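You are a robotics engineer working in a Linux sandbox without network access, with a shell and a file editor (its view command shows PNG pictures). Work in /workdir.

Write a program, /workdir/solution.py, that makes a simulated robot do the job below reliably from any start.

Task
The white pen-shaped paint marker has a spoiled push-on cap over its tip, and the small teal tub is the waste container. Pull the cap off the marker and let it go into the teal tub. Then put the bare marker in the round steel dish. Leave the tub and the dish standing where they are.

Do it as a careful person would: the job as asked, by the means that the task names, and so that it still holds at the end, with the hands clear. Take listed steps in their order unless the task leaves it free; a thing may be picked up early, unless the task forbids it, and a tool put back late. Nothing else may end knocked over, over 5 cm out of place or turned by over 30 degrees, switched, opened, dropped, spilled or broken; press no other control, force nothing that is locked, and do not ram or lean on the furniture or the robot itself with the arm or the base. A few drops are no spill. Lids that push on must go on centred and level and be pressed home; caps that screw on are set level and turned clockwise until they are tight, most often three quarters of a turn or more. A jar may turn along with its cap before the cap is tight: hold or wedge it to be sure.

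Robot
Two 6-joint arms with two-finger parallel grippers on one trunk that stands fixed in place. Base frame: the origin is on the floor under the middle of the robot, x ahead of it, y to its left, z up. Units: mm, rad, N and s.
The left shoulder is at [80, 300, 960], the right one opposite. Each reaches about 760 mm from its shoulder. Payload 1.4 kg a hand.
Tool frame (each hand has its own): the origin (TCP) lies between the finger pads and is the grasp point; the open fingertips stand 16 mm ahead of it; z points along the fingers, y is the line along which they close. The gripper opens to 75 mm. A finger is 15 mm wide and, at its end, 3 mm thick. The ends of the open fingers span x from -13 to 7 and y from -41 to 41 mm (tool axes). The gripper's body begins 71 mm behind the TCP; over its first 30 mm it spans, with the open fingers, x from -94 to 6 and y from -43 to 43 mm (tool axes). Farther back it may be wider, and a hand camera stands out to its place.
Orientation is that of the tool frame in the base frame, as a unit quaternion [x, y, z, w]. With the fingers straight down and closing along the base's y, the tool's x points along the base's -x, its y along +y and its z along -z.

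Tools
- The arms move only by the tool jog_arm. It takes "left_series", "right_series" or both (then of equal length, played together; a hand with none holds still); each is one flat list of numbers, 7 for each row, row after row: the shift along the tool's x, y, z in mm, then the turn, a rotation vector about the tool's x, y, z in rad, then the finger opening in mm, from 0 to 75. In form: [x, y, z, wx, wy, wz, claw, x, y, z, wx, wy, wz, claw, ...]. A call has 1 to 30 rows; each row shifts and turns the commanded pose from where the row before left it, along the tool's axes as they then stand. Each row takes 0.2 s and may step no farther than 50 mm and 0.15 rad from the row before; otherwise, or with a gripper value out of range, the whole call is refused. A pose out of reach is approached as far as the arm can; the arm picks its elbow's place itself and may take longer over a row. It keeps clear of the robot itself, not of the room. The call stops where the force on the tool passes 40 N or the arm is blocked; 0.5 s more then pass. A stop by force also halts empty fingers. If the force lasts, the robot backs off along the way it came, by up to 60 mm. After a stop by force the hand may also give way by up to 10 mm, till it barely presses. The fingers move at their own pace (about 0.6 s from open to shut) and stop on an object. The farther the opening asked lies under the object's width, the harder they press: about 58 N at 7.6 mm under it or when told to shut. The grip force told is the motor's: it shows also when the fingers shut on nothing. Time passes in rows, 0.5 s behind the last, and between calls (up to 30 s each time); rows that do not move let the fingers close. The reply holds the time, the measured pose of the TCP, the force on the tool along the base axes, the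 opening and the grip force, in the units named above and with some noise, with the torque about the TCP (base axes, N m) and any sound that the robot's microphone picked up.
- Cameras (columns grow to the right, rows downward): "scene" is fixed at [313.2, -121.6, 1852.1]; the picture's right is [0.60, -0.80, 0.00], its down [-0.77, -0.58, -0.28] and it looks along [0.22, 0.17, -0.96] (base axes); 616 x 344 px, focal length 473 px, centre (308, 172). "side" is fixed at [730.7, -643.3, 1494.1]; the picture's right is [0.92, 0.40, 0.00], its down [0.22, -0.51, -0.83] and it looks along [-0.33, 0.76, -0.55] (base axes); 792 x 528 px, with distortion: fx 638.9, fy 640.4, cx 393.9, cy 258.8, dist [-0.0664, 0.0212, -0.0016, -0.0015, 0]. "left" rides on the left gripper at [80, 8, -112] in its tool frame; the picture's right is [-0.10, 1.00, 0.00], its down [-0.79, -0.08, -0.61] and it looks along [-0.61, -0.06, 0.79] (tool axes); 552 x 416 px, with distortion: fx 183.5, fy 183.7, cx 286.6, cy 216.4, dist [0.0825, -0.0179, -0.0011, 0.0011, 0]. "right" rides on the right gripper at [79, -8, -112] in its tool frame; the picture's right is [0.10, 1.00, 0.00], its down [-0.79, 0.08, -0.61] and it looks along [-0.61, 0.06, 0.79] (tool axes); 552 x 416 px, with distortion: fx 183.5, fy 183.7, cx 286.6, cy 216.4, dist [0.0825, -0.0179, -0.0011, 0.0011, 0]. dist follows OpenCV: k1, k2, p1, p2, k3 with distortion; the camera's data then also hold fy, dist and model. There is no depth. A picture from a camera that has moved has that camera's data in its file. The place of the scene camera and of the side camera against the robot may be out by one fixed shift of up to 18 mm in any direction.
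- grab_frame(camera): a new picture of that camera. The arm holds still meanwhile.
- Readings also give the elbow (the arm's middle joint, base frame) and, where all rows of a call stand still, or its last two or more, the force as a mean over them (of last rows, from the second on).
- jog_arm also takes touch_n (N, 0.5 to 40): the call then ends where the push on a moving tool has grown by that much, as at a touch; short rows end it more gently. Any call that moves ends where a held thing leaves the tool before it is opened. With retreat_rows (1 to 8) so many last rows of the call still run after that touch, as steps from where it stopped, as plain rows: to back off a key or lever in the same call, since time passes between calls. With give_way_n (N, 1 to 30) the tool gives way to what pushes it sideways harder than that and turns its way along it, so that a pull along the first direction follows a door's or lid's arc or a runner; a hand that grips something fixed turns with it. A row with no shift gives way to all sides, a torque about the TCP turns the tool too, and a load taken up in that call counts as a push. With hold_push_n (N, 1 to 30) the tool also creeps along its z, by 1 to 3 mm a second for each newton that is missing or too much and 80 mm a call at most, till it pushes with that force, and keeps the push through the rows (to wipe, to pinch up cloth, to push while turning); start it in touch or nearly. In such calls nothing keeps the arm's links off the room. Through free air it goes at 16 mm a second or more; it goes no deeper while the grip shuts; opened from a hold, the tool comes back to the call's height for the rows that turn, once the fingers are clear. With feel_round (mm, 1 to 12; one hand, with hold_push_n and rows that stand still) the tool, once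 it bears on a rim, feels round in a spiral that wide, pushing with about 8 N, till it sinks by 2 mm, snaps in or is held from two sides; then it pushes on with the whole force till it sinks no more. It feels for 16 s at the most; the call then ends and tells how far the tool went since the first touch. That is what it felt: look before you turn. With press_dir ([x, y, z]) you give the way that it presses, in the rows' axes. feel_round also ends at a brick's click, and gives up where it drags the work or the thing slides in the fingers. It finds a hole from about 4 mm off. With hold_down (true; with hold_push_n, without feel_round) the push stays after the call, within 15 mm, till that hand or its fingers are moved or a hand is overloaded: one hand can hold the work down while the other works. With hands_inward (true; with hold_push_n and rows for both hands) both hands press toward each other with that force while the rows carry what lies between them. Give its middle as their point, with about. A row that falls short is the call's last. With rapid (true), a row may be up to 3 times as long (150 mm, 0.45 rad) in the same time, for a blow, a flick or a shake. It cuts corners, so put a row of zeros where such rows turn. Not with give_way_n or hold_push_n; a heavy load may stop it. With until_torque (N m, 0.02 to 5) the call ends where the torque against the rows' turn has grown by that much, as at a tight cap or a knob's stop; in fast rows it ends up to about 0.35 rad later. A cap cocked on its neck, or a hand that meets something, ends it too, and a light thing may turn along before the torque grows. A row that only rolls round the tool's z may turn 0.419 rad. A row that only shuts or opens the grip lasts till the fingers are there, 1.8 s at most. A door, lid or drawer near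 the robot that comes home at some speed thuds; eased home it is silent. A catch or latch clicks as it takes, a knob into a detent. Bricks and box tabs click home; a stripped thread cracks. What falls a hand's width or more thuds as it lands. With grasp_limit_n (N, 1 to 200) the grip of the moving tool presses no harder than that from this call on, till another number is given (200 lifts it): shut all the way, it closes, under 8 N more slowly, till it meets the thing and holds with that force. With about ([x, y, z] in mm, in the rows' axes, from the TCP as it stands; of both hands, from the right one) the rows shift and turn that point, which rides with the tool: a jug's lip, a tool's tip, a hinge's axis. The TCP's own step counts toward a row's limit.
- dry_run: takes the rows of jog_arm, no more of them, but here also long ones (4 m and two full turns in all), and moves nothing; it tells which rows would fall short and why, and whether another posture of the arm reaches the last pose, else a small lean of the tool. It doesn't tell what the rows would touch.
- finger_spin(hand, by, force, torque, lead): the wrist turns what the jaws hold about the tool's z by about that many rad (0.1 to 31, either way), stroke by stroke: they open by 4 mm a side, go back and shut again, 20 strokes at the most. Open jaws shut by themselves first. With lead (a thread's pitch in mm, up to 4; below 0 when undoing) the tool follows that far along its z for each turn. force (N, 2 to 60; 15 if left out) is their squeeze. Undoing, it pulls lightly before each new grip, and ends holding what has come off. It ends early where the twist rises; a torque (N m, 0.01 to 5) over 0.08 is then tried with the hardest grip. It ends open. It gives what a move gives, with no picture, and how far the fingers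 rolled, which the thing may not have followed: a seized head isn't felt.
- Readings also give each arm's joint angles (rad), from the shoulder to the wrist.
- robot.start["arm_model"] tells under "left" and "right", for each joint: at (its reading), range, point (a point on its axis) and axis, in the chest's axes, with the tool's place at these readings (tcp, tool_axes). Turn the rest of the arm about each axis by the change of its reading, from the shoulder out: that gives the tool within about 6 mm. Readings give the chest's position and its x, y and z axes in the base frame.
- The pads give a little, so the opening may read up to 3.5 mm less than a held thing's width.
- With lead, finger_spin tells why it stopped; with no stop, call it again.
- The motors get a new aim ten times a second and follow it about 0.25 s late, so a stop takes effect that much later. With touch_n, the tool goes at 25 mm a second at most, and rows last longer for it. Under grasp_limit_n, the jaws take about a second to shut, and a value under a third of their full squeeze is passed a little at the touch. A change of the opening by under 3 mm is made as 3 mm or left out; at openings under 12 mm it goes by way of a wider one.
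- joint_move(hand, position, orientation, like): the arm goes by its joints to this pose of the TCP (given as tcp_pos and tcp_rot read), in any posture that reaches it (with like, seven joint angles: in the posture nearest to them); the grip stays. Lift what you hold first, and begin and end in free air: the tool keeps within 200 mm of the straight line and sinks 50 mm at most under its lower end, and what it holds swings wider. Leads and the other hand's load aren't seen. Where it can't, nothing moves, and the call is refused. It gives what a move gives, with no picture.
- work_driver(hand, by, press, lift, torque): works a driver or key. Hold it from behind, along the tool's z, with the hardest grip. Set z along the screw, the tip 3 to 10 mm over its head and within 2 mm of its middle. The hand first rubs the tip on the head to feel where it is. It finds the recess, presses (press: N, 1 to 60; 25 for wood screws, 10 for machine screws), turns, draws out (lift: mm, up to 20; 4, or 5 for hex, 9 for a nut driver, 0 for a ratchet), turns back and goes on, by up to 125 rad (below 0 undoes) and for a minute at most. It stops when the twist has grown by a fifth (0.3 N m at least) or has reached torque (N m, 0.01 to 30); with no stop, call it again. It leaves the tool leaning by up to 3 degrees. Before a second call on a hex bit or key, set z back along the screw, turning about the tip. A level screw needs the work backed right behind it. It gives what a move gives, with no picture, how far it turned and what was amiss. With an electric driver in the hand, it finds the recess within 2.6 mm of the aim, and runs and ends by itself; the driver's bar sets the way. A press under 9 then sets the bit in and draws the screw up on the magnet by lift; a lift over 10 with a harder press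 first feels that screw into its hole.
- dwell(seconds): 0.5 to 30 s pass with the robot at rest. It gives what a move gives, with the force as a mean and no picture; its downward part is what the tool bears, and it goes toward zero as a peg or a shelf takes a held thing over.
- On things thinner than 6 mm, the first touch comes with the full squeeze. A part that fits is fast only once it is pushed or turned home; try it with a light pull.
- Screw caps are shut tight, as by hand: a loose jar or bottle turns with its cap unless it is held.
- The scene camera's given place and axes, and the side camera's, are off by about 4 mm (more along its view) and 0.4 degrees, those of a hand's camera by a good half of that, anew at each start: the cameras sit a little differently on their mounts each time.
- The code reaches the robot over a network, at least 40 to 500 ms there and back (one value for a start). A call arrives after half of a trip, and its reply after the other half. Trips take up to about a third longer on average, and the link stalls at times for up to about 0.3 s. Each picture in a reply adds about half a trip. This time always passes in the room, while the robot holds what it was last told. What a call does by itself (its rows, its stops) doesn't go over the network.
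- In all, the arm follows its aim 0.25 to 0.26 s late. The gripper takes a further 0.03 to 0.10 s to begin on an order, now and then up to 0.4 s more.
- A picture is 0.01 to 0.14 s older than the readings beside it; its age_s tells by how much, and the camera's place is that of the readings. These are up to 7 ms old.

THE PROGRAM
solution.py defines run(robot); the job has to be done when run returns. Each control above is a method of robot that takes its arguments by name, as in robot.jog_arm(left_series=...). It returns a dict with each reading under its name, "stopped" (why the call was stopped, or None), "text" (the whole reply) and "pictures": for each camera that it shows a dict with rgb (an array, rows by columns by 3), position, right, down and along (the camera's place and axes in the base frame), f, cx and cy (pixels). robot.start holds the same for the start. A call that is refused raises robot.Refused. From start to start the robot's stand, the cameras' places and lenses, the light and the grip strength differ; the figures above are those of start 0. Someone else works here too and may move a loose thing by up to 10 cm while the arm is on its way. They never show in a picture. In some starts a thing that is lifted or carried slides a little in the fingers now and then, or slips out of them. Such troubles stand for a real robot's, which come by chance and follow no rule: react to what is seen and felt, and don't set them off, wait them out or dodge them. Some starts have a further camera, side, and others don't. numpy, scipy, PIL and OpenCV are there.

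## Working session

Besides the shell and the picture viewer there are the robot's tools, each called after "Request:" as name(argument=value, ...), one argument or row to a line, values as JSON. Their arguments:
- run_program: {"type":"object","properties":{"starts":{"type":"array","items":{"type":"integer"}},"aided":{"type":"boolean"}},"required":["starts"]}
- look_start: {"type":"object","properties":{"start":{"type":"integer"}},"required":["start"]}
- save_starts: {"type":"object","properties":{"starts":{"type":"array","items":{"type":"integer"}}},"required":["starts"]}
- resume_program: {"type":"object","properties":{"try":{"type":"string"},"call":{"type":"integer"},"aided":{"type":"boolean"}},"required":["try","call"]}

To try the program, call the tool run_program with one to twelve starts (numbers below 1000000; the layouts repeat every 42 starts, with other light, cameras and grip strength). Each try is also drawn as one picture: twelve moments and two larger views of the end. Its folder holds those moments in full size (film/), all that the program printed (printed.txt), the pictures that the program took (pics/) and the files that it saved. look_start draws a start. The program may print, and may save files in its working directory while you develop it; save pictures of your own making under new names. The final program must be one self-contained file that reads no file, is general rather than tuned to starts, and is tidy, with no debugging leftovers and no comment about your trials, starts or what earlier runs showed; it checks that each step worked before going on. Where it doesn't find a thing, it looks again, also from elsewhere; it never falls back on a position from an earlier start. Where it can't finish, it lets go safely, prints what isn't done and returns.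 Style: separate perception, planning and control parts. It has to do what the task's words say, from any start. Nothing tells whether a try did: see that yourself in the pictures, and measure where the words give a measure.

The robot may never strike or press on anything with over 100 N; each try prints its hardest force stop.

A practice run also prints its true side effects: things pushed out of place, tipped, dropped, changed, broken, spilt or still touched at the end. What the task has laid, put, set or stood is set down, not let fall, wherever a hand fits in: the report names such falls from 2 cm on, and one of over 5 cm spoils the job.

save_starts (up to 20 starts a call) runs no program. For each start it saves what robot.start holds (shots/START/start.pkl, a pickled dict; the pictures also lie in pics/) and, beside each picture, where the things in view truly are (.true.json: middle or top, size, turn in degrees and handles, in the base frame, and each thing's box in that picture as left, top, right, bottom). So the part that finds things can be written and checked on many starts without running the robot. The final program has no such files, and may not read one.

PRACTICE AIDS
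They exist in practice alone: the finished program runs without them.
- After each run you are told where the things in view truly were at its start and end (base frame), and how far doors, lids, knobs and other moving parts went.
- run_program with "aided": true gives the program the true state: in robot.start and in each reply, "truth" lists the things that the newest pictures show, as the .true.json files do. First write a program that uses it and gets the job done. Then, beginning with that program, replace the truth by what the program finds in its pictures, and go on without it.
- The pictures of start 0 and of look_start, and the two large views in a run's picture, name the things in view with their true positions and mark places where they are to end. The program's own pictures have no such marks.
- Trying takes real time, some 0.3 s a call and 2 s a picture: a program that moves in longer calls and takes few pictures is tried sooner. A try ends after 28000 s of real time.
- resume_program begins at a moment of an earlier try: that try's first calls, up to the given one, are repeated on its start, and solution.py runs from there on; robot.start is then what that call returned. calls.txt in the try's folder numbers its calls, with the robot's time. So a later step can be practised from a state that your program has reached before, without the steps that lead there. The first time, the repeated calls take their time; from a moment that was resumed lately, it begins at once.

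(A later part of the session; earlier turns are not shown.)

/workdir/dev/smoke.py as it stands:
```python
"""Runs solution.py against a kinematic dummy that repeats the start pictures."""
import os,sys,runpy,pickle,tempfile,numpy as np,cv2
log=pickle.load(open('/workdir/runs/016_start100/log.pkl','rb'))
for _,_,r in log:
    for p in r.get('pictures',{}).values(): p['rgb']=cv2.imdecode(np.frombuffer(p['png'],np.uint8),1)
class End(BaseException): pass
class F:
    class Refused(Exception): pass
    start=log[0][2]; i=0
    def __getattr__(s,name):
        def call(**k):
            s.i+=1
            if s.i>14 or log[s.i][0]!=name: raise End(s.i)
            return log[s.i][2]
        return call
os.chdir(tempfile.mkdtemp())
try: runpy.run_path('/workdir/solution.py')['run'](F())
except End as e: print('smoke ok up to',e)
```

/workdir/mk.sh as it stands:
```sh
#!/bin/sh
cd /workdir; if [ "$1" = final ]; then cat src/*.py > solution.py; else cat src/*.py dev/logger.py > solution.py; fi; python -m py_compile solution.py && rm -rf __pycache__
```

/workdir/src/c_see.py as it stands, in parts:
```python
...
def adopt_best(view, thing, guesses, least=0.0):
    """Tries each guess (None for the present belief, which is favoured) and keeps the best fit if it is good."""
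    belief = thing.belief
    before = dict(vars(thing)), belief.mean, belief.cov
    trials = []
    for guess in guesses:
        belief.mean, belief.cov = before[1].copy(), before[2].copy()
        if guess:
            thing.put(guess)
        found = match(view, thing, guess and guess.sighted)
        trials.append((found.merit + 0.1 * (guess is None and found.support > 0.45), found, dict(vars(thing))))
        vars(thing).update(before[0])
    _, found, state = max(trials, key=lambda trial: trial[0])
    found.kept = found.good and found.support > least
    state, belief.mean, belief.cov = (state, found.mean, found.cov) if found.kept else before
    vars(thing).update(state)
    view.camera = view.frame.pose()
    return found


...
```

```bash
cd /workdir && sed -n 1050,1561p solution.py
```

```text
        outer = max(side * vessel.origin[1] + vessel.shape.radius for vessel in room.vessels)
        self.body, self.place = thing.body(arm.tool), np.array([room.back - 180, side * (outer + 75), room.top + 50])
        super().__init__(arm, room, [(-60, 60), (-60, 60), (0, 120), (-0.8, 0.8), (0, 80 * DEG), (-0.8, 0.8)])

    def poses(self, x, y, z, yaw, tilt, spin):
        return hand_poses(self.place + np.column_stack([x, y, z]), yaw, tilt, spin, self.body.middle)

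    def costs(self, x, y, z, yaw, tilt, spin):
        poses = self.poses(x, y, z, yaw, tilt, spin)
        angles, cost = reach(self.arm, poses)
        spheres = np.concatenate([self.arm.spheres(angles, 17), carried(poses, self.body.spheres())], 1)
        cost += crowding(self.room.clearance(spheres), 25, 50) + 2 * np.abs((poses[:, :3, :3] @ self.body.axis)[:, 2])
        return cost + (np.hypot(x, y) + z) / 30 + yaw ** 2 + spin ** 2


def park_pose(arm):
    """Raised in front of the shoulder, short of the bench and out of the fixed cameras' way."""
    return pose(about(Y, np.pi - 30 * DEG), arm.chain.points[0] * [1, 1.05, 0] + [320, 0, BENCH_Z + 160])


def lookouts(arm, room):
    """Poses from which the arm's camera sees its half of the bench from above."""
    places = np.array([(room.back - 300, arm.chain.points[0, 1] * share, room.top + 170) for share in (0.2, 0.8, 1.4)])
    return [hand_poses(place, bearing(arm, place) / 2, 20 * DEG, 0.0, PAD) for place in places]


def route(arm, room, goal, load):
    """Postures that lead to the goal clear of everything, by way of raised ones if need be; else None."""
    margin = [0.05, 0.05, 0.25, 0.05, 0.05, 0.05]       # with its elbow stretched, the arm misreads pose and force
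    start, end = arm.tool.angles, arm.tool.posture_for(goal, arm.chain.ready, margin)[0]

    def raised(angles, height):
        frame = arm.tool.pose(angles)
        inward = unit((arm.chain.points[0] - frame[:3, 3]) * [1, 1, 0])
        return arm.tool.posture_for(shifted(frame, height * (UP + 0.5 * inward)), angles, margin)[0]

    def shortfall(way, wanted):
        """How much nearer than wanted the way comes to anything; near its ends less is asked."""
        angles = np.vstack([np.linspace(a, b, 15) for a, b in zip([start] + way, way)])
        poses, spheres = arm.tool.pose(angles), arm.spheres(angles, max(arm.width, arm.opening))
        clear = room.clearance(np.concatenate([spheres, carried(poses, load)], 1))
        asked = [clear[i] - 4 + norm(poses[:, :3, 3] - poses[i, :3, 3], axis=1) / 5 for i in (0, -1)]
        return np.max(np.minimum(np.min(asked, 0), wanted) - clear, initial=max(-clear[-1], 0))

    ways = [[end]] + [[raised(start, first), raised(end, last), end]
                      for first, last in ((50, 0), (0, 50), (50, 50), (110, 50), (50, 110), (110, 110), (180, 180))]
    best = min(ways, key=lambda way: shortfall(way, 45))
    return None if shortfall(best, 5) else best


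def headroom(arm, room, load):
    """How far the hand can sink from where it is, before it or its load touches anything."""
    spheres, depths = np.vstack([arm.spheres(), carried(arm.pose(), load)]), np.arange(0, 400, 2.0)
    free = room.clearance(carried(pose(position=-np.outer(depths, UP)), spheres)) > 0
    return depths[np.argmin(free)]


# ======================================================================================
# Control
# ======================================================================================

class Setback(Exception):
    """A step did not go as planned."""


def reading_of(reply, side):
    return pose(Rotation.from_quat(reply[side + "_tcp_rot"]).as_matrix(), reply[side + "_tcp_pos"])


class Arm:
    def __init__(self, robot, side, belief):
        self.side = side
        self.chain = Chain(robot.start, side)
        self.tool = ToolFrame(belief, self.chain)
        mount = inv(reading_of(robot.start, side)) @ given_pose(robot.start["pictures"][side])
        self.camera = Frame(belief, self.tool, mount, doubts(1.5, 0.2))
        self.read(robot.start)
        self.aim, self.opening = self.tool.angles, OPEN
        self.way_out = None     # the shift that takes the hand clear, while it is in a tight place

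    def read(self, reply):
        self.tool.read(reading_of(reply, self.side))
        self.width = reply[self.side + "_gripper_width"]

    @property
    def holding(self):
        return self.opening == 0 and 7 < self.width < 22

    def pose(self):
        return self.tool.pose()

    def spheres(self, angles=None, opening=None):
        angles = self.tool.angles if angles is None else angles
        return arm_spheres(self.chain, angles + self.tool.offsets, self.width if opening is None else opening)

    def rows_for(self, aims):
        poses = self.chain.forward(np.vstack([self.aim, aims]))[0]
        steps = inv(poses[:-1]) @ poses[1:]
        return np.column_stack([gap(np.eye(4), steps), np.full(len(aims), self.opening)])

    def line_to(self, goal, count):
        """Aims that carry the tool straight to the goal, if it trails them as it does now."""
        start = self.pose()
        poses = stepped(start, np.outer(np.arange(1, count + 1) / count, gap(start, goal)))
        postures = self.tool.posture_for(poses, margin=0.0)[0] + self.aim - self.tool.angles
        return np.clip(postures, *self.chain.limits.T)


class Rig:
    """Both arms; every reply keeps the readings of both up to date."""

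    def __init__(self, robot, belief):
        self.robot = robot
        self.arms = {side: Arm(robot, side, belief) for side in SIDES}
        self.fixed = {name: Frame(belief, None, given_pose(picture), doubts(10, 0.4))
                      for name, picture in robot.start["pictures"].items() if name not in SIDES}
        self.popped = False

    def view(self, camera):
        picture = self.robot.grab_frame(camera=camera)["pictures"][camera]
        arm = self.arms.get(camera)
        if arm:
            arm.tool.read(given_pose(picture) @ inv(arm.camera.place))
        blockers = np.vstack([each.spheres() for each in self.arms.values()])
        return View(picture, arm.camera if arm else self.fixed[camera], blockers)

    def jog(self, aims):
        """Sends the arms through their lists of aims (joint angles); tells whether they got through."""
        try:
            reply = self.robot.jog_arm(**{arm.side + "_series": arm.rows_for(postures).ravel().tolist()
                                          for arm, postures in aims.items()})
        except self.robot.Refused as refusal:
            raise Setback(f"a move was refused ({refusal})") from None
        fell_short = reply["stopped"] or "out of reach" in reply["text"]
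        self.popped |= "pop" in str(reply.get("heard"))
        for arm in self.arms.values():
            arm.read(reply)
            if arm in aims:
                arm.aim = arm.tool.angles if fell_short else aims[arm][-1]
        for arm in self.arms.values():
            if arm.opening == 0 and not arm.holding:
                raise Setback(f"the {arm.side} hand has no hold")
        return not fell_short

    def swing(self, arm, postures):
        """Moves joint by joint through the postures, easing in and out; then lets the soft arm stop swaying."""
        for end in postures:
            poses = arm.chain.forward(np.linspace(arm.aim, end, 21))[0]
            rows = 20 * np.max(norm(gap(poses[:-1], poses[1:]).reshape(-1, 2, 3), axis=2) / [22, 0.08])
            legs = int(rows / 24) + 1
            ease = np.r_[(1 - np.cos(np.linspace(0, np.pi, int(rows / legs) + 4)[1:])) / 2, np.ones(3)]
            for stop in np.linspace(arm.aim, end, legs + 1)[1:]:
                if not self.jog({arm: arm.aim + np.outer(ease, stop - arm.aim)}):
                    return False
                if norm(gap(arm.pose(), arm.tool.pose(arm.aim))[:3]) > 40:      # far more than the usual lag
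                    arm.aim = arm.tool.angles
                    return False
        return True

    def slide(self, arm, goal, pace=10.0):
        step = gap(arm.pose(), goal)
        self.jog({arm: arm.line_to(goal, min(int(max(norm(step[:3]) / pace, norm(step[3:]) / 0.08)) + 1, 30))})

    def settle(self, arm, goal, within=2.0, tries=4):
        """Slides to the goal, and again to make up for the arm's lag."""
        for _ in range(tries):
            self.slide(arm, goal)
            miss = norm(gap(arm.pose(), goal)[:3])
            if miss < within:
                return
        if miss > within + 10:
            raise Setback(f"the {arm.side} hand can't get to its goal")

    def grip(self, arm, opening):
        """Sets the fingers; 0 shuts them, and then there has to be a pen part between them."""
        arm.opening = opening
        self.jog({arm: arm.aim[None]})

    def withdraw(self, arm):
        if arm.way_out is not None:
            goal, arm.way_out = shifted(arm.pose(), arm.way_out), None
            self.slide(arm, goal, pace=12)

    def draw_apart(self, first, second, direction, distance):
        """Pulls the two hands away from each other, a little harder each time, till they have parted."""
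        def span():
            return (second.pose() - first.pose())[:3, 3] @ direction

        slack, goal = {arm: arm.aim for arm in (first, second)}, span() + distance
        for _ in range(14):
            self.jog({arm: arm.line_to(shifted(arm.pose(), step * direction), 2)
                      for arm, step in ((first, -8), (second, 8))})
            if span() > goal:
                return
        self.jog({arm: np.linspace(arm.aim, aim, 12) for arm, aim in slack.items()})


# ======================================================================================
# The job
# ======================================================================================

def differ(first, second):
    """Whether a body lies so unlike it did that a plan for it has to be made anew."""
    return norm(first.origin - second.origin) > 20 or first.axis @ second.axis < np.cos(13 * DEG)


def not_found(things):
    return Setback("not found: " + ", ".join(sorted(thing.shape.name for thing in things)))


class Job:
    MOST_STEPS, MOST_REPEATS = 60, 6

    def __init__(self, robot):
        self.world = World()
        self.rig = Rig(robot, self.world.belief)
        self.arms = list(self.rig.arms.values())
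        self.marker, self.cap = self.world.marker, self.world.cap
        self.parts = [self.marker]      # the cap joins it from the pull until it is seen in the tub
        self.cap_binned = False
        self.setbacks = []

    # ---- what is where

    def to_do(self):
        """The parts that are not known to lie where they belong, in the order of the job."""
        marker = self.marker
        in_dish = marker.shape is BARE and marker.parent is self.world.bench and self.world.in_dish(marker.body())
        return [part for part in reversed(self.parts) if part is self.cap or not in_dish]

    def holder(self, thing):
        return next((arm for arm in self.arms if thing.parent is arm.tool), None)

    def load(self, arm):
        return next((part for part in self.parts if part.parent is arm.tool), None)

    def free_arms(self):
        return [arm for arm in self.arms if not self.load(arm)]

    def other(self, arm):
        return self.arms[arm is self.arms[0]]

    def load_spheres(self, arm):
        return self.load(arm).body(arm.tool).spheres() if self.load(arm) else np.zeros((0, 4))

    def room(self, arm):
        other = self.other(arm)
        others = np.vstack([other.spheres(), carried(other.pose(), self.load_spheres(other))])
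        vessels = [vessel.body() for vessel in self.world.vessels if vessel.parent]
        return Room(self.world.top, self.world.back or WORK_AREA[0][1] - 130, vessels, others)

    def look(self, camera, *parts):
        """Takes a picture, looks for the vessels and these parts in it, and returns what it shows."""
        for _ in range(2):
            view = self.rig.view(camera)
            seen = self.world.see_vessels(view) | self.world.see_parts(view, parts)
            if seen or camera in self.rig.fixed:
                break
            self.rig.arms[camera].tool.distrust()
        return seen

    def survey(self):
        """Finds the vessels and the parts that are in no hand, if need be from places along the bench."""
        missing = {thing for thing in self.world.vessels + self.parts if not thing.held}
        stations = [(camera, None) for camera in [*self.rig.fixed, *SIDES]]
        stations += [(arm.side, goal) for arm in self.free_arms() for goal in lookouts(arm, self.room(arm))]
        for camera, goal in stations:
            if goal is not None:
                if not missing:
                    break
                self.stand_by(self.other(self.rig.arms[camera]))
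                self.travel(self.rig.arms[camera], goal)
            missing -= self.take_stock(camera)
        for part in missing.intersection(self.parts):
            part.parent = None
        for arm in self.arms:
            self.stand_by(arm)
        if missing.intersection(self.world.vessels):
            raise not_found(missing)

    def take_stock(self, camera):
        """Looks for all that lies about and returns what the picture shows."""
        view = self.rig.view(camera)
        seen = self.world.see_vessels(view)
        if self.cap in self.parts and not self.cap.held and self.world.tub in seen:
            if white_area_in(view, self.world.tub.body()) > 60:
                self.cap_binned = True
                self.parts.remove(self.cap)
                seen.add(self.cap)
        return seen | self.world.see_parts(view, [part for part in self.parts if not part.held])

    # ---- moving

    def travel(self, arm, goal):
        self.rig.withdraw(arm)
        for _ in range(2):
            postures = route(arm, self.room(arm), goal, self.load_spheres(arm) + [0, 0, 0, 10])
            if postures and self.rig.swing(arm, postures):
                return
        raise Setback(f"the {arm.side} arm can't get through")

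    def stand_by(self, arm):
        """Takes an arm out of the way: an empty hand is parked, a part is kept low over the bench."""
        goal = park_pose(arm)
        if self.load(arm):
            plan = Wait(arm, self.room(arm), self.load(arm))
            goal = plan.pose() if plan.possible else goal
        if norm(gap(arm.pose(), goal)[:3]) > 45:
            self.travel(arm, goal)

    def close_in(self, plan, distances, target):
        """Goes in by stages; at each, a picture corrects where the hand and its target are."""
        arm, seen = plan.arm, set()
        self.travel(arm, plan.pose(distances[0]))
        for stage, distance in enumerate(distances):
            if stage:
                arm.way_out = plan.backed(plan.pose(), 80)[:3, 3] - plan.pose()[:3, 3]
                self.rig.settle(arm, plan.pose(distance), within=2 + distance / 15)
            before = plan.pose()
            if target in self.parts:
                seen |= self.look(arm.side, target)
            else:
                self.look("scene")
                seen |= self.look(arm.side)
            step = gap(before, plan.pose())
            if norm(step[:3]) > 12 + distance / 4 or norm(step[3:]) > 15 * DEG:
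                raise Setback(f"the {target.shape.name} has moved")
            if stage and target not in seen:
                raise Setback(f"the {arm.side} camera does not show the {target.shape.name}")

    def release(self, arm, thing):
        self.rig.grip(arm, EASED)
        self.world.let_go(thing)
        self.rig.withdraw(arm)

    # ---- the steps

    def pick(self, thing):
        """Takes a pen part up from where it lies."""
        plan = min((Pick(arm, self.room(arm), thing) for arm in self.free_arms()), key=lambda each: each.cost)
        if not plan.possible:
            raise Setback(f"no hand can take the {thing.shape.name} where it lies")
        arm, before = plan.arm, thing.body()
        arm.opening = plan.opening
        self.travel(arm, plan.pose(130))
        self.look("scene", thing)
        if thing not in self.look(arm.side, thing):
            raise Setback(f"the {arm.side} camera does not show the {thing.shape.name}")
        if differ(thing.body(), before):
            return
        self.close_in(plan, (80, 45, 14), thing)
        self.rig.settle(arm, plan.pose(), within=3, tries=2)
        self.rig.slide(arm, shifted(plan.pose(), -8 * UP))
        self.rig.grip(arm, 0)
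        thing.put(self.world.grasped(arm.tool, thing.body()))
        self.rig.withdraw(arm)
        self.look(arm.side, thing)

    def uncap(self):
        """The free hand grips the free end of the marker, and both hands draw apart along it."""
        holder = self.holder(self.marker)
        taker, before = self.other(holder), self.marker.body(holder.tool)
        self.stand_by(taker)
        plan = Meet(taker, self.room(taker), holder, self.marker)
        if not plan.possible:
            raise Setback("the hands can't meet")
        self.travel(holder, plan.holder_pose())
        self.look(holder.side, self.marker)
        if differ(self.marker.body(holder.tool), before):
            return
        taker.opening = OPEN
        self.close_in(plan, (110, 45, 15), self.marker)
        self.rig.settle(taker, plan.pose())
        self.rig.grip(taker, 0)
        self.pull(*((holder, taker) if plan.by_cap else (taker, holder)))

    def pull(self, barrel_hand, cap_hand):
        whole = self.marker.body()
        barrel = self.world.grasped(barrel_hand.tool, Body(BARE, whole.origin, whole.axis))
        cap = self.world.grasped(cap_hand.tool, Body(CAP, whole.at(SEAM), whole.axis))
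        still_on = {arm: self.world.grasped(arm.tool, whole) for arm in (barrel_hand, cap_hand)}
        self.rig.popped = False
        try:
            self.rig.draw_apart(barrel_hand, cap_hand, whole.axis, 50)
            if not self.rig.popped:
                self.rig.popped = self.looks_bare(barrel, still_on[cap_hand], barrel_hand)
        finally:
            if self.rig.popped:
                self.marker.put(barrel)
                self.cap.put(cap)
                self.parts.append(self.cap)
                barrel_hand.way_out = cap_hand.way_out = None
            else:
                keeper = cap_hand if cap_hand.holding else barrel_hand
                self.marker.put(still_on[keeper])
                keeper.way_out, self.other(keeper).way_out = None, -90 * self.other(keeper).pose()[:3, 2]
        if not self.rig.popped:
            raise Setback("the cap has not come off")

    def looks_bare(self, bare, capped, arm):
        """Whether the barrel has gone with the hand that holds it, rather than slid through its fingers."""
        return adopt_best(self.rig.view(arm.side), self.marker, [bare, capped]).kept and self.marker.shape is BARE

    def bin_cap(self):
        arm, tub = self.holder(self.cap), self.world.tub
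        self.stand_by(self.other(arm))
        self.look("scene")
        plan = Drop(arm, self.room(arm), tub, self.cap)
        if not plan.possible:
            raise Setback("the tub is out of reach")
        self.close_in(plan, (70, 20), tub)
        self.rig.settle(arm, plan.pose(), within=5, tries=3)
        self.release(arm, self.cap)
        self.cap.parent = None
        self.stand_by(arm)
        self.survey()

    def lay_marker(self):
        arm, dish = self.holder(self.marker), self.world.dish
        self.stand_by(self.other(arm))
        self.look(arm.side, self.marker)
        plan = Lay(arm, self.room(arm), self.marker, dish)
        if not plan.possible:
            raise Setback("the dish is out of reach")
        self.close_in(plan, (110, 80, 45), dish)
        self.rig.settle(arm, plan.pose(12), within=3)
        self.rig.settle(arm, plan.pose(1), within=2.5, tries=3)
        self.release(arm, self.marker)
        self.take_stock(arm.side)
        self.stand_by(arm)
        self.survey()

    def get_clear(self):
        """Opens the hands that hold no part, and takes both arms out of the way."""
        for arm in self.arms:
            if self.load(arm) and not arm.holding:
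                self.load(arm).parent = None
            if not self.load(arm):
                arm.opening = max(arm.opening, EASED)
        for arm in sorted(self.arms, key=lambda each: each.holding):
            self.rig.grip(arm, arm.opening)
            self.rig.withdraw(arm)
            self.stand_by(arm)

    def recover(self):
        """Gets clear and looks afresh; if a setback comes again, the part at hand is set down for a new grip."""
        for arm in self.arms:
            arm.tool.distrust()
        self.get_clear()
        held = [part for part in self.to_do() if part.held]
        if held and self.repeats() in (2, 4):
            self.put_away(self.holder(held[0]))
        self.survey()

    def repeats(self):
        """How often the latest setback has come."""
        return self.setbacks.count(self.setbacks[-1]) if self.setbacks else 0

    def step(self):
        """Does what comes next; a part that is nowhere to be seen does not hold up the other."""
        part = next((part for part in self.to_do() if part.parent), None)
        if part is None:
            raise not_found(self.to_do())
        if part.held:
            {CAPPED: self.uncap, CAP: self.bin_cap, BARE: self.lay_marker}[part.shape]()
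        else:
            self.pick(part)

    def put_away(self, arm):
        """Sets down on the bench whatever the hand still holds, and parks it."""
        for _ in range(2):
            with suppress(Setback):
                self.stand_by(arm)
            if not self.load(arm):
                return
            depth = headroom(arm, self.room(arm), self.load_spheres(arm))
            arm.way_out = 70 * UP
            with suppress(Setback):
                self.rig.settle(arm, shifted(arm.pose(), -depth * UP))
            with suppress(Setback):
                self.release(arm, self.load(arm))

    def do(self):
        action = self.recover
        for _ in range(self.MOST_STEPS):
            try:
                action()
                action = self.step
                if not self.to_do():
                    break
            except Setback as reason:
                print(f"Setback: {reason}.")
                action = self.recover
                self.setbacks.append(str(reason))
                if self.repeats() >= self.MOST_REPEATS:
                    break
        with suppress(Setback):
            self.get_clear()
        for arm in self.arms:
            self.put_away(arm)
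        print(self.report())

    def report(self):
        faults = {"the cap is still on the marker": self.marker.shape is CAPPED,
                  "the cap was not seen in the tub": not self.cap_binned,
                  "the marker was not seen in the dish": self.marker in self.to_do()}
        undone = [text for text, holds in faults.items() if holds]
        return f"Not done: {'; '.join(undone)}." if undone else "Done: the cap is in the tub, the marker in the dish."


def run(robot):
    Job(robot).do()
```

```bash
cd /workdir && sed -i 's/\btrials\b/fits/g; s/lambda trial: trial\[0\]/lambda fit: fit[0]/' src/c_see.py && ls src && tail -c 200 src/a_head.py | cat -A | tail -5; head -c 200 src/b*.py | cat -A | head -5
```

```text
a_head.py
b_model.py
c_see.py
d_plan.py
e_move.py
f_job.py
p.array([middle[0], middle[1], BENCH_Z]), UP)$
    centre = np.array([middle[0], middle[1], BENCH_Z + shape.radius])$
    return Body(shape, centre - heading(angle) * shape.length / 2, heading(angle))$
$
$
$
class Chain:$
    """An arm's kinematics.  The methods also take whole arrays of postures or poses."""$
$
```

```bash
cd /workdir && sed -i '1{/^$/d}' src/b_model.py && ./mk.sh final && diff old/final_v16.py solution.py; cp solution.py old/final_v17.py; timeout 500 python dev/smoke.py | tail -5
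```

```text
165d164
< 
597c596
<     trials = []
---
>     fits = []
603c602
<         trials.append((found.merit + 0.1 * (guess is None and found.support > 0.45), found, dict(vars(thing))))
---
>         fits.append((found.merit + 0.1 * (guess is None and found.support > 0.45), found, dict(vars(thing))))
605c604
<     _, found, state = max(trials, key=lambda trial: trial[0])
---
>     _, found, state = max(fits, key=lambda fit: fit[0])
smoke ok up to 15
```

Request:
run_program(
  starts=[154,155,156,157,158,159,160,161,162,163,164,165],
)

```text
start 154: the program ran to its end; ended at 138 s after 85 calls; force stops 0; side effects: none; picture: runs/026_start154/film.png
truly, at the start (base frame, mm): paint marker middle [715.0, -203.0, 909.0], turned -88.0 degrees; steel parts dish middle [660.0, 60.0, 921.0], turned -90.0 degrees; red screwdriver middle [690.0, -350.0, 906.0], turned -90.0 degrees; teal wash tub middle [720.0, -100.0, 935.0], turned -90.0 degrees; marker cap middle [767.0, -201.0, 909.0], turned -88.0 degrees
truly, at the end (base frame, mm): paint marker middle [659.0, 62.0, 923.0], turned -58.0 degrees; steel parts dish middle [660.0, 60.0, 921.0], turned -90.0 degrees; red screwdriver middle [690.0, -350.0, 906.0], turned -90.0 degrees; teal wash tub middle [718.0, -101.0, 935.0], turned -90.0 degrees; marker cap middle [728.0, -114.0, 913.0], turned 133.0 degrees
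truly, parts that move: counting scale tare button slides from 0 (shut) to 2 (open) mm: -0 at the start, -0 to -0 on the way, -0 at the end
Done: the cap is in the tub, the marker in the dish.

start 155: the program ran to its end; ended at 140 s after 86 calls; force stops 0; side effects: none; picture: runs/026_start155/film.png
truly, at the start (base frame, mm): paint marker middle [665.0, -203.0, 909.0], turned -88.0 degrees; steel parts dish middle [610.0, 60.0, 921.0], turned -90.0 degrees; red screwdriver middle [640.0, -350.0, 906.0], turned -90.0 degrees; marker cap middle [717.0, -201.0, 909.0], turned -88.0 degrees; teal wash tub middle [670.0, -100.0, 935.0], turned -90.0 degrees
truly, at the end (base frame, mm): paint marker middle [607.0, 68.0, 923.0], turned -66.0 degrees; steel parts dish middle [610.0, 60.0, 921.0], turned -90.0 degrees; red screwdriver middle [640.0, -350.0, 906.0], turned -90.0 degrees; teal wash tub middle [670.0, -100.0, 935.0], turned -90.0 degrees; marker cap middle [659.0, -89.0, 913.0], turned 39.0 degrees
truly, parts that move: counting scale tare button slides from 0 (shut) to 2 (open) mm: -0 at the start, -0 to -0 on the way, -0 at the end
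Done: the cap is in the tub, the marker in the dish.

start 156: the program ran to its end; ended at 196 s after 116 calls; force stops 0; side effects: none; picture: runs/026_start156/film.png
truly, at the start (base frame, mm): paint marker middle [715.0, -203.0, 909.0], turned -88.0 degrees; steel parts dish middle [660.0, 60.0, 921.0], turned -90.0 degrees; red screwdriver middle [690.0, -350.0, 906.0], turned -90.0 degrees; teal wash tub middle [720.0, -100.0, 935.0], turned -90.0 degrees; marker cap middle [767.0, -201.0, 909.0], turned -88.0 degrees
truly, at the end (base frame, mm): paint marker middle [661.0, 63.0, 923.0], turned -70.0 degrees; steel parts dish middle [660.0, 60.0, 921.0], turned -90.0 degrees; red screwdriver middle [690.0, -350.0, 906.0], turned -90.0 degrees; teal wash tub middle [720.0, -100.0, 935.0], turned -90.0 degrees; marker cap middle [736.0, -110.0, 913.0], turned -23.0 degrees
truly, parts that move: counting scale tare button slides from 0 (shut) to 2 (open) mm: -0 at the start, -0 to -0 on the way, -0 at the end
Setback: the right hand has no hold.
Done: the cap is in the tub, the marker in the dish.

start 157: the program ran to its end; ended at 156 s after 89 calls; force stops 0; side effects: none; picture: runs/026_start157/film.png
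truly, at the start (base frame, mm): paint marker middle [665.0, -203.0, 909.0], turned -88.0 degrees; steel parts dish middle [610.0, 60.0, 921.0], turned -90.0 degrees; red screwdriver middle [640.0, -350.0, 906.0], turned -90.0 degrees; marker cap middle [717.0, -201.0, 909.0], turned -88.0 degrees; teal wash tub middle [670.0, -100.0, 935.0], turned -90.0 degrees
truly, at the end (base frame, mm): paint marker middle [613.0, 61.0, 923.0], turned -45.0 degrees; steel parts dish middle [610.0, 60.0, 921.0], turned -90.0 degrees; red screwdriver middle [640.0, -350.0, 906.0], turned -90.0 degrees; teal wash tub middle [670.0, -100.0, 935.0], turned -90.0 degrees; marker cap middle [674.0, -93.0, 924.0], turned -8.0 degrees
truly, parts that move: counting scale tare button slides from 0 (shut) to 2 (open) mm: -0 at the start, -0 to -0 on the way, -0 at the end
Done: the cap is in the tub, the marker in the dish.

start 158: the program ran to its end; ended at 146 s after 82 calls; force stops 0; side effects: none; picture: runs/026_start158/film.png
truly, at the start (base frame, mm): paint marker middle [665.0, -203.0, 909.0], turned -88.0 degrees; steel parts dish middle [610.0, 60.0, 921.0], turned -90.0 degrees; red screwdriver middle [640.0, -350.0, 906.0], turned -90.0 degrees; marker cap middle [717.0, -201.0, 909.0], turned -88.0 degrees; teal wash tub middle [670.0, -100.0, 935.0], turned -90.0 degrees
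truly, at the end (base frame, mm): paint marker middle [616.0, 57.0, 923.0], turned -86.0 degrees; steel parts dish middle [610.0, 60.0, 921.0], turned -90.0 degrees; red screwdriver middle [640.0, -350.0, 906.0], turned -90.0 degrees; teal wash tub middle [670.0, -100.0, 935.0], turned -90.0 degrees; marker cap middle [662.0, -84.0, 913.0], turned 44.0 degrees
truly, parts that move: counting scale tare button slides from 0 (shut) to 2 (open) mm: -0 at the start, -0 to -0 on the way, -0 at the end
Done: the cap is in the tub, the marker in the dish.

start 159: the program ran to its end; ended at 145 s after 87 calls; force stops 0; side effects: none; picture: runs/026_start159/film.png
truly, at the start (base frame, mm): paint marker middle [665.0, -203.0, 909.0], turned -88.0 degrees; steel parts dish middle [610.0, 60.0, 921.0], turned -90.0 degrees; red screwdriver middle [640.0, -350.0, 906.0], turned -90.0 degrees; marker cap middle [717.0, -201.0, 909.0], turned -88.0 degrees; teal wash tub middle [670.0, -100.0, 935.0], turned -90.0 degrees
truly, at the end (base frame, mm): paint marker middle [611.0, 61.0, 923.0], turned -45.0 degrees; steel parts dish middle [610.0, 60.0, 921.0], turned -90.0 degrees; red screwdriver middle [640.0, -350.0, 906.0], turned -90.0 degrees; teal wash tub middle [670.0, -100.0, 935.0], turned -90.0 degrees; marker cap middle [659.0, -95.0, 913.0], turned -127.0 degrees
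truly, parts that move: counting scale tare button slides from 0 (shut) to 2 (open) mm: -0 at the start, -0 to -0 on the way, -0 at the end
Done: the cap is in the tub, the marker in the dish.

start 160: the program ran to its end; ended at 148 s after 83 calls; force stops 0; side effects: none; picture: runs/026_start160/film.png
truly, at the start (base frame, mm): paint marker middle [665.0, -203.0, 909.0], turned -88.0 degrees; steel parts dish middle [610.0, 60.0, 921.0], turned -90.0 degrees; red screwdriver middle [640.0, -350.0, 906.0], turned -90.0 degrees; marker cap middle [717.0, -201.0, 909.0], turned -88.0 degrees; teal wash tub middle [670.0, -100.0, 935.0], turned -90.0 degrees
truly, at the end (base frame, mm): paint marker middle [610.0, 62.0, 923.0], turned -54.0 degrees; steel parts dish middle [610.0, 60.0, 921.0], turned -90.0 degrees; red screwdriver middle [640.0, -350.0, 906.0], turned -90.0 degrees; teal wash tub middle [670.0, -100.0, 935.0], turned -90.0 degrees; marker cap middle [664.0, -83.0, 913.0], turned 49.0 degrees
truly, parts that move: counting scale tare button slides from 0 (shut) to 2 (open) mm: -0 at the start, -0 to -0 on the way, -0 at the end
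Done: the cap is in the tub, the marker in the dish.

start 161: the program ran to its end; ended at 145 s after 90 calls; force stops 0; side effects: none; picture: runs/026_start161/film.png
truly, at the start (base frame, mm): paint marker middle [665.0, -203.0, 909.0], turned -88.0 degrees; steel parts dish middle [610.0, 60.0, 921.0], turned -90.0 degrees; red screwdriver middle [640.0, -350.0, 906.0], turned -90.0 degrees; marker cap middle [717.0, -201.0, 909.0], turned -88.0 degrees; teal wash tub middle [670.0, -100.0, 935.0], turned -90.0 degrees
truly, at the end (base frame, mm): paint marker middle [611.0, 60.0, 923.0], turned -47.0 degrees; steel parts dish middle [610.0, 60.0, 921.0], turned -90.0 degrees; red screwdriver middle [640.0, -350.0, 906.0], turned -90.0 degrees; marker cap middle [655.0, -96.0, 913.0], turned -110.0 degrees; teal wash tub middle [670.0, -100.0, 935.0], turned -90.0 degrees
truly, parts that move: counting scale tare button slides from 0 (shut) to 2 (open) mm: -0 at the start, -0 to -0 on the way, -0 at the end
Done: the cap is in the tub, the marker in the dish.

start 162: the program ran to its end; ended at 174 s after 101 calls; force stops 0; side effects: none; picture: runs/026_start162/film.png
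truly, at the start (base frame, mm): paint marker middle [665.0, -203.0, 909.0], turned -88.0 degrees; steel parts dish middle [610.0, 60.0, 921.0], turned -90.0 degrees; red screwdriver middle [640.0, -350.0, 906.0], turned -90.0 degrees; marker cap middle [717.0, -201.0, 909.0], turned -88.0 degrees; teal wash tub middle [670.0, -100.0, 935.0], turned -90.0 degrees
truly, at the end (base frame, mm): paint marker middle [613.0, 61.0, 923.0], turned -59.0 degrees; steel parts dish middle [610.0, 60.0, 921.0], turned -90.0 degrees; red screwdriver middle [640.0, -350.0, 906.0], turned -90.0 degrees; teal wash tub middle [670.0, -100.0, 935.0], turned -90.0 degrees; marker cap middle [659.0, -88.0, 913.0], turned -133.0 degrees
truly, parts that move: counting scale tare button slides from 0 (shut) to 2 (open) mm: -0 at the start, -0 to -0 on the way, -0 at the end
Done: the cap is in the tub, the marker in the dish.

start 163: the program ran to its end; ended at 150 s after 92 calls; force stops 0; side effects: none; picture: runs/026_start163/film.png
truly, at the start (base frame, mm): paint marker middle [665.0, -203.0, 909.0], turned -88.0 degrees; steel parts dish middle [610.0, 60.0, 921.0], turned -90.0 degrees; red screwdriver middle [640.0, -350.0, 906.0], turned -90.0 degrees; marker cap middle [717.0, -201.0, 909.0], turned -88.0 degrees; teal wash tub middle [670.0, -100.0, 935.0], turned -90.0 degrees
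truly, at the end (base frame, mm): paint marker middle [608.0, 66.0, 923.0], turned -70.0 degrees; steel parts dish middle [610.0, 60.0, 921.0], turned -90.0 degrees; red screwdriver middle [640.0, -350.0, 906.0], turned -90.0 degrees; marker cap middle [656.0, -91.0, 913.0], turned -116.0 degrees; teal wash tub middle [670.0, -100.0, 935.0], turned -90.0 degrees
truly, parts that move: counting scale tare button slides from 0 (shut) to 2 (open) mm: -0 at the start, -0 to -0 on the way, -0 at the end
Done: the cap is in the tub, the marker in the dish.

start 164: the program ran to its end; ended at 142 s after 84 calls; force stops 0; side effects: none; picture: runs/026_start164/film.png
truly, at the start (base frame, mm): paint marker middle [665.0, -203.0, 909.0], turned -88.0 degrees; steel parts dish middle [610.0, 60.0, 921.0], turned -90.0 degrees; red screwdriver middle [640.0, -350.0, 906.0], turned -90.0 degrees; marker cap middle [717.0, -201.0, 909.0], turned -88.0 degrees; teal wash tub middle [670.0, -100.0, 935.0], turned -90.0 degrees
truly, at the end (base frame, mm): paint marker middle [608.0, 60.0, 923.0], turned -60.0 degrees; steel parts dish middle [610.0, 60.0, 921.0], turned -90.0 degrees; red screwdriver middle [640.0, -350.0, 906.0], turned -90.0 degrees; marker cap middle [652.0, -101.0, 913.0], turned -115.0 degrees; teal wash tub middle [670.0, -100.0, 935.0], turned -90.0 degrees
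truly, parts that move: counting scale tare button slides from 0 (shut) to 2 (open) mm: -0 at the start, -0 to -0 on the way, -0 at the end
Done: the cap is in the tub, the marker in the dish.

start 165: the program ran to its end; ended at 172 s after 90 calls; force stops 0; side effects: none; picture: runs/026_start165/film.png
truly, at the start (base frame, mm): paint marker middle [665.0, -203.0, 909.0], turned -88.0 degrees; steel parts dish middle [610.0, 60.0, 921.0], turned -90.0 degrees; red screwdriver middle [640.0, -350.0, 906.0], turned -90.0 degrees; marker cap middle [717.0, -201.0, 909.0], turned -88.0 degrees; teal wash tub middle [670.0, -100.0, 935.0], turned -90.0 degrees
truly, at the end (base frame, mm): paint marker middle [613.0, 60.0, 923.0], turned -54.0 degrees; steel parts dish middle [610.0, 60.0, 921.0], turned -90.0 degrees; red screwdriver middle [640.0, -350.0, 906.0], turned -90.0 degrees; marker cap middle [671.0, -106.0, 924.0], turned -123.0 degrees; teal wash tub middle [670.0, -100.0, 935.0], turned -90.0 degrees
truly, parts that move: counting scale tare button slides from 0 (shut) to 2 (open) mm: -0 at the start, -0 to -0 on the way, -0 at the end
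Done: the cap is in the tub, the marker in the dish.
```

View /workdir/runs/026_start156/film.png

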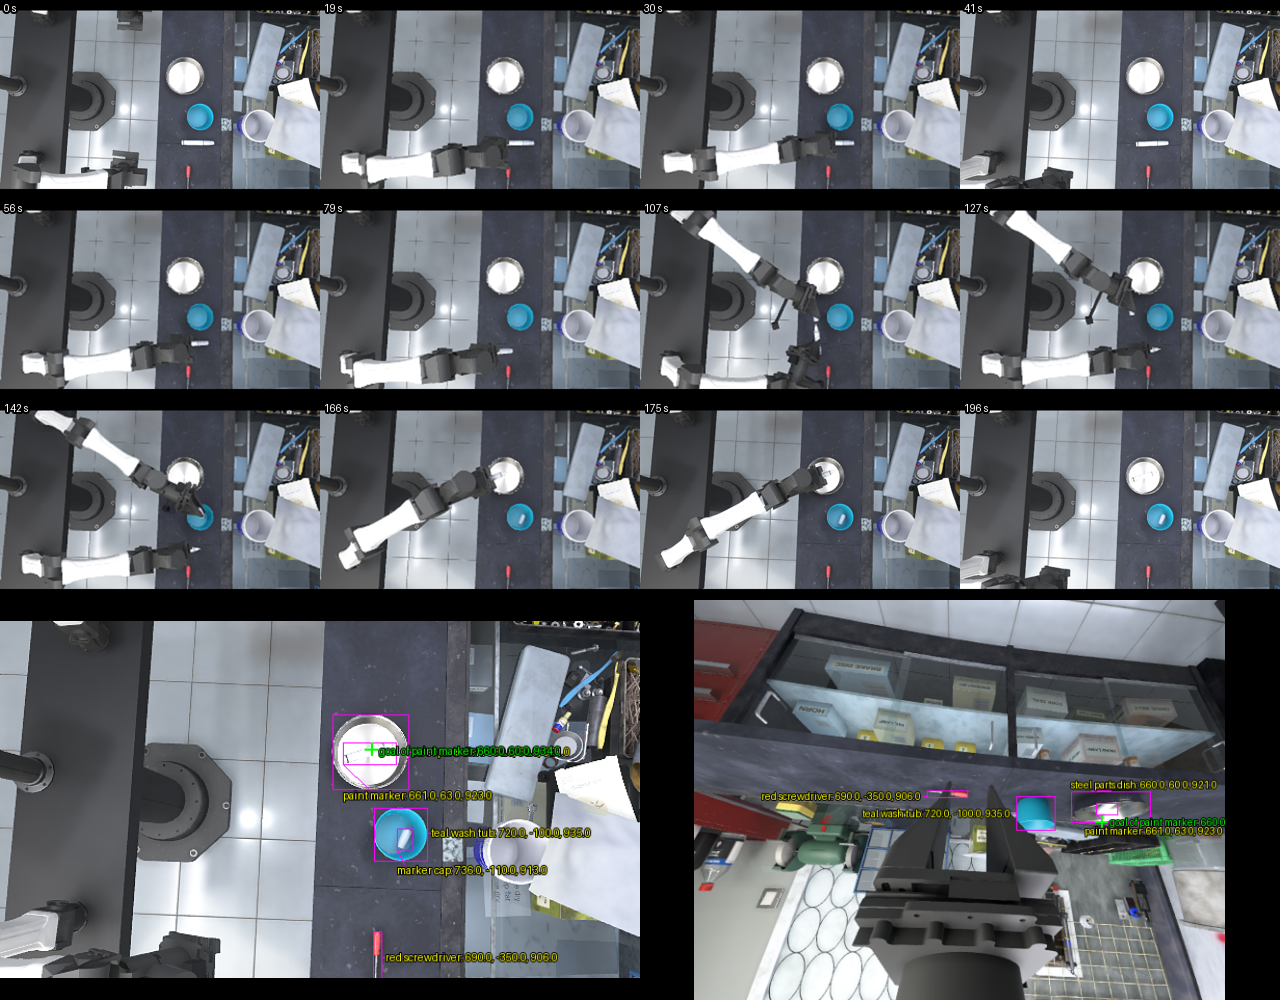

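```bash
cd /workdir && ls runs/026_start156 runs/026_start156/film; cat runs/026_start156/printed.txt; cut -c1-170 runs/026_start156/calls.txt | head -60
```

```text
runs/026_start156:
calls.txt
film
film.png
pics
printed.txt
solution.py

runs/026_start156/film:
00_0s.png
01_19s.png
02_30s.png
03_41s.png
04_56s.png
05_79s.png
06_107s.png
07_127s.png
08_142s.png
09_166s.png
10_175s.png
11_196s.png
Setback: the right hand has no hold.
Done: the cap is in the tub, the marker in the dish.
1 1.1 s jog_arm
2 4.5 s jog_arm
3 5.6 s jog_arm
4 9.2 s jog_arm
5 9.4 s grab_frame
6 10.7 s grab_frame
7 11.2 s grab_frame
8 11.8 s grab_frame
9 18.7 s jog_arm
10 18.9 s grab_frame
11 19.3 s grab_frame
12 22.1 s jog_arm
13 22.2 s grab_frame
14 24.1 s jog_arm
15 25.0 s jog_arm
16 25.3 s grab_frame
17 27.1 s jog_arm
18 27.3 s grab_frame
19 28.7 s jog_arm
20 29.6 s jog_arm
21 31.2 s jog_arm
22 33.9 s jog_arm
23 34.8 s jog_arm
24 36.0 s jog_arm
25 40.8 s jog_arm
26 41.0 s grab_frame
27 42.3 s grab_frame
28 42.8 s grab_frame
29 43.2 s grab_frame
30 50.5 s jog_arm
31 50.8 s grab_frame
32 51.1 s grab_frame
33 54.0 s jog_arm
34 54.2 s grab_frame
35 56.2 s jog_arm
36 56.4 s grab_frame
37 58.3 s jog_arm
38 59.2 s jog_arm
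39 60.1 s jog_arm
40 61.0 s jog_arm
41 61.3 s grab_frame
42 62.8 s jog_arm
43 63.9 s jog_arm
44 64.8 s jog_arm
45 65.9 s jog_arm
46 68.2 s jog_arm
47 68.4 s grab_frame
48 79.4 s jog_arm
49 85.9 s jog_arm
50 88.2 s jog_arm
51 88.4 s grab_frame
52 94.9 s jog_arm
53 95.1 s grab_frame
54 97.5 s jog_arm
55 98.4 s jog_arm
56 98.6 s grab_frame
57 100.4 s jog_arm
58 100.6 s grab_frame
59 102.0 s jog_arm
60 103.3 s jog_arm
```

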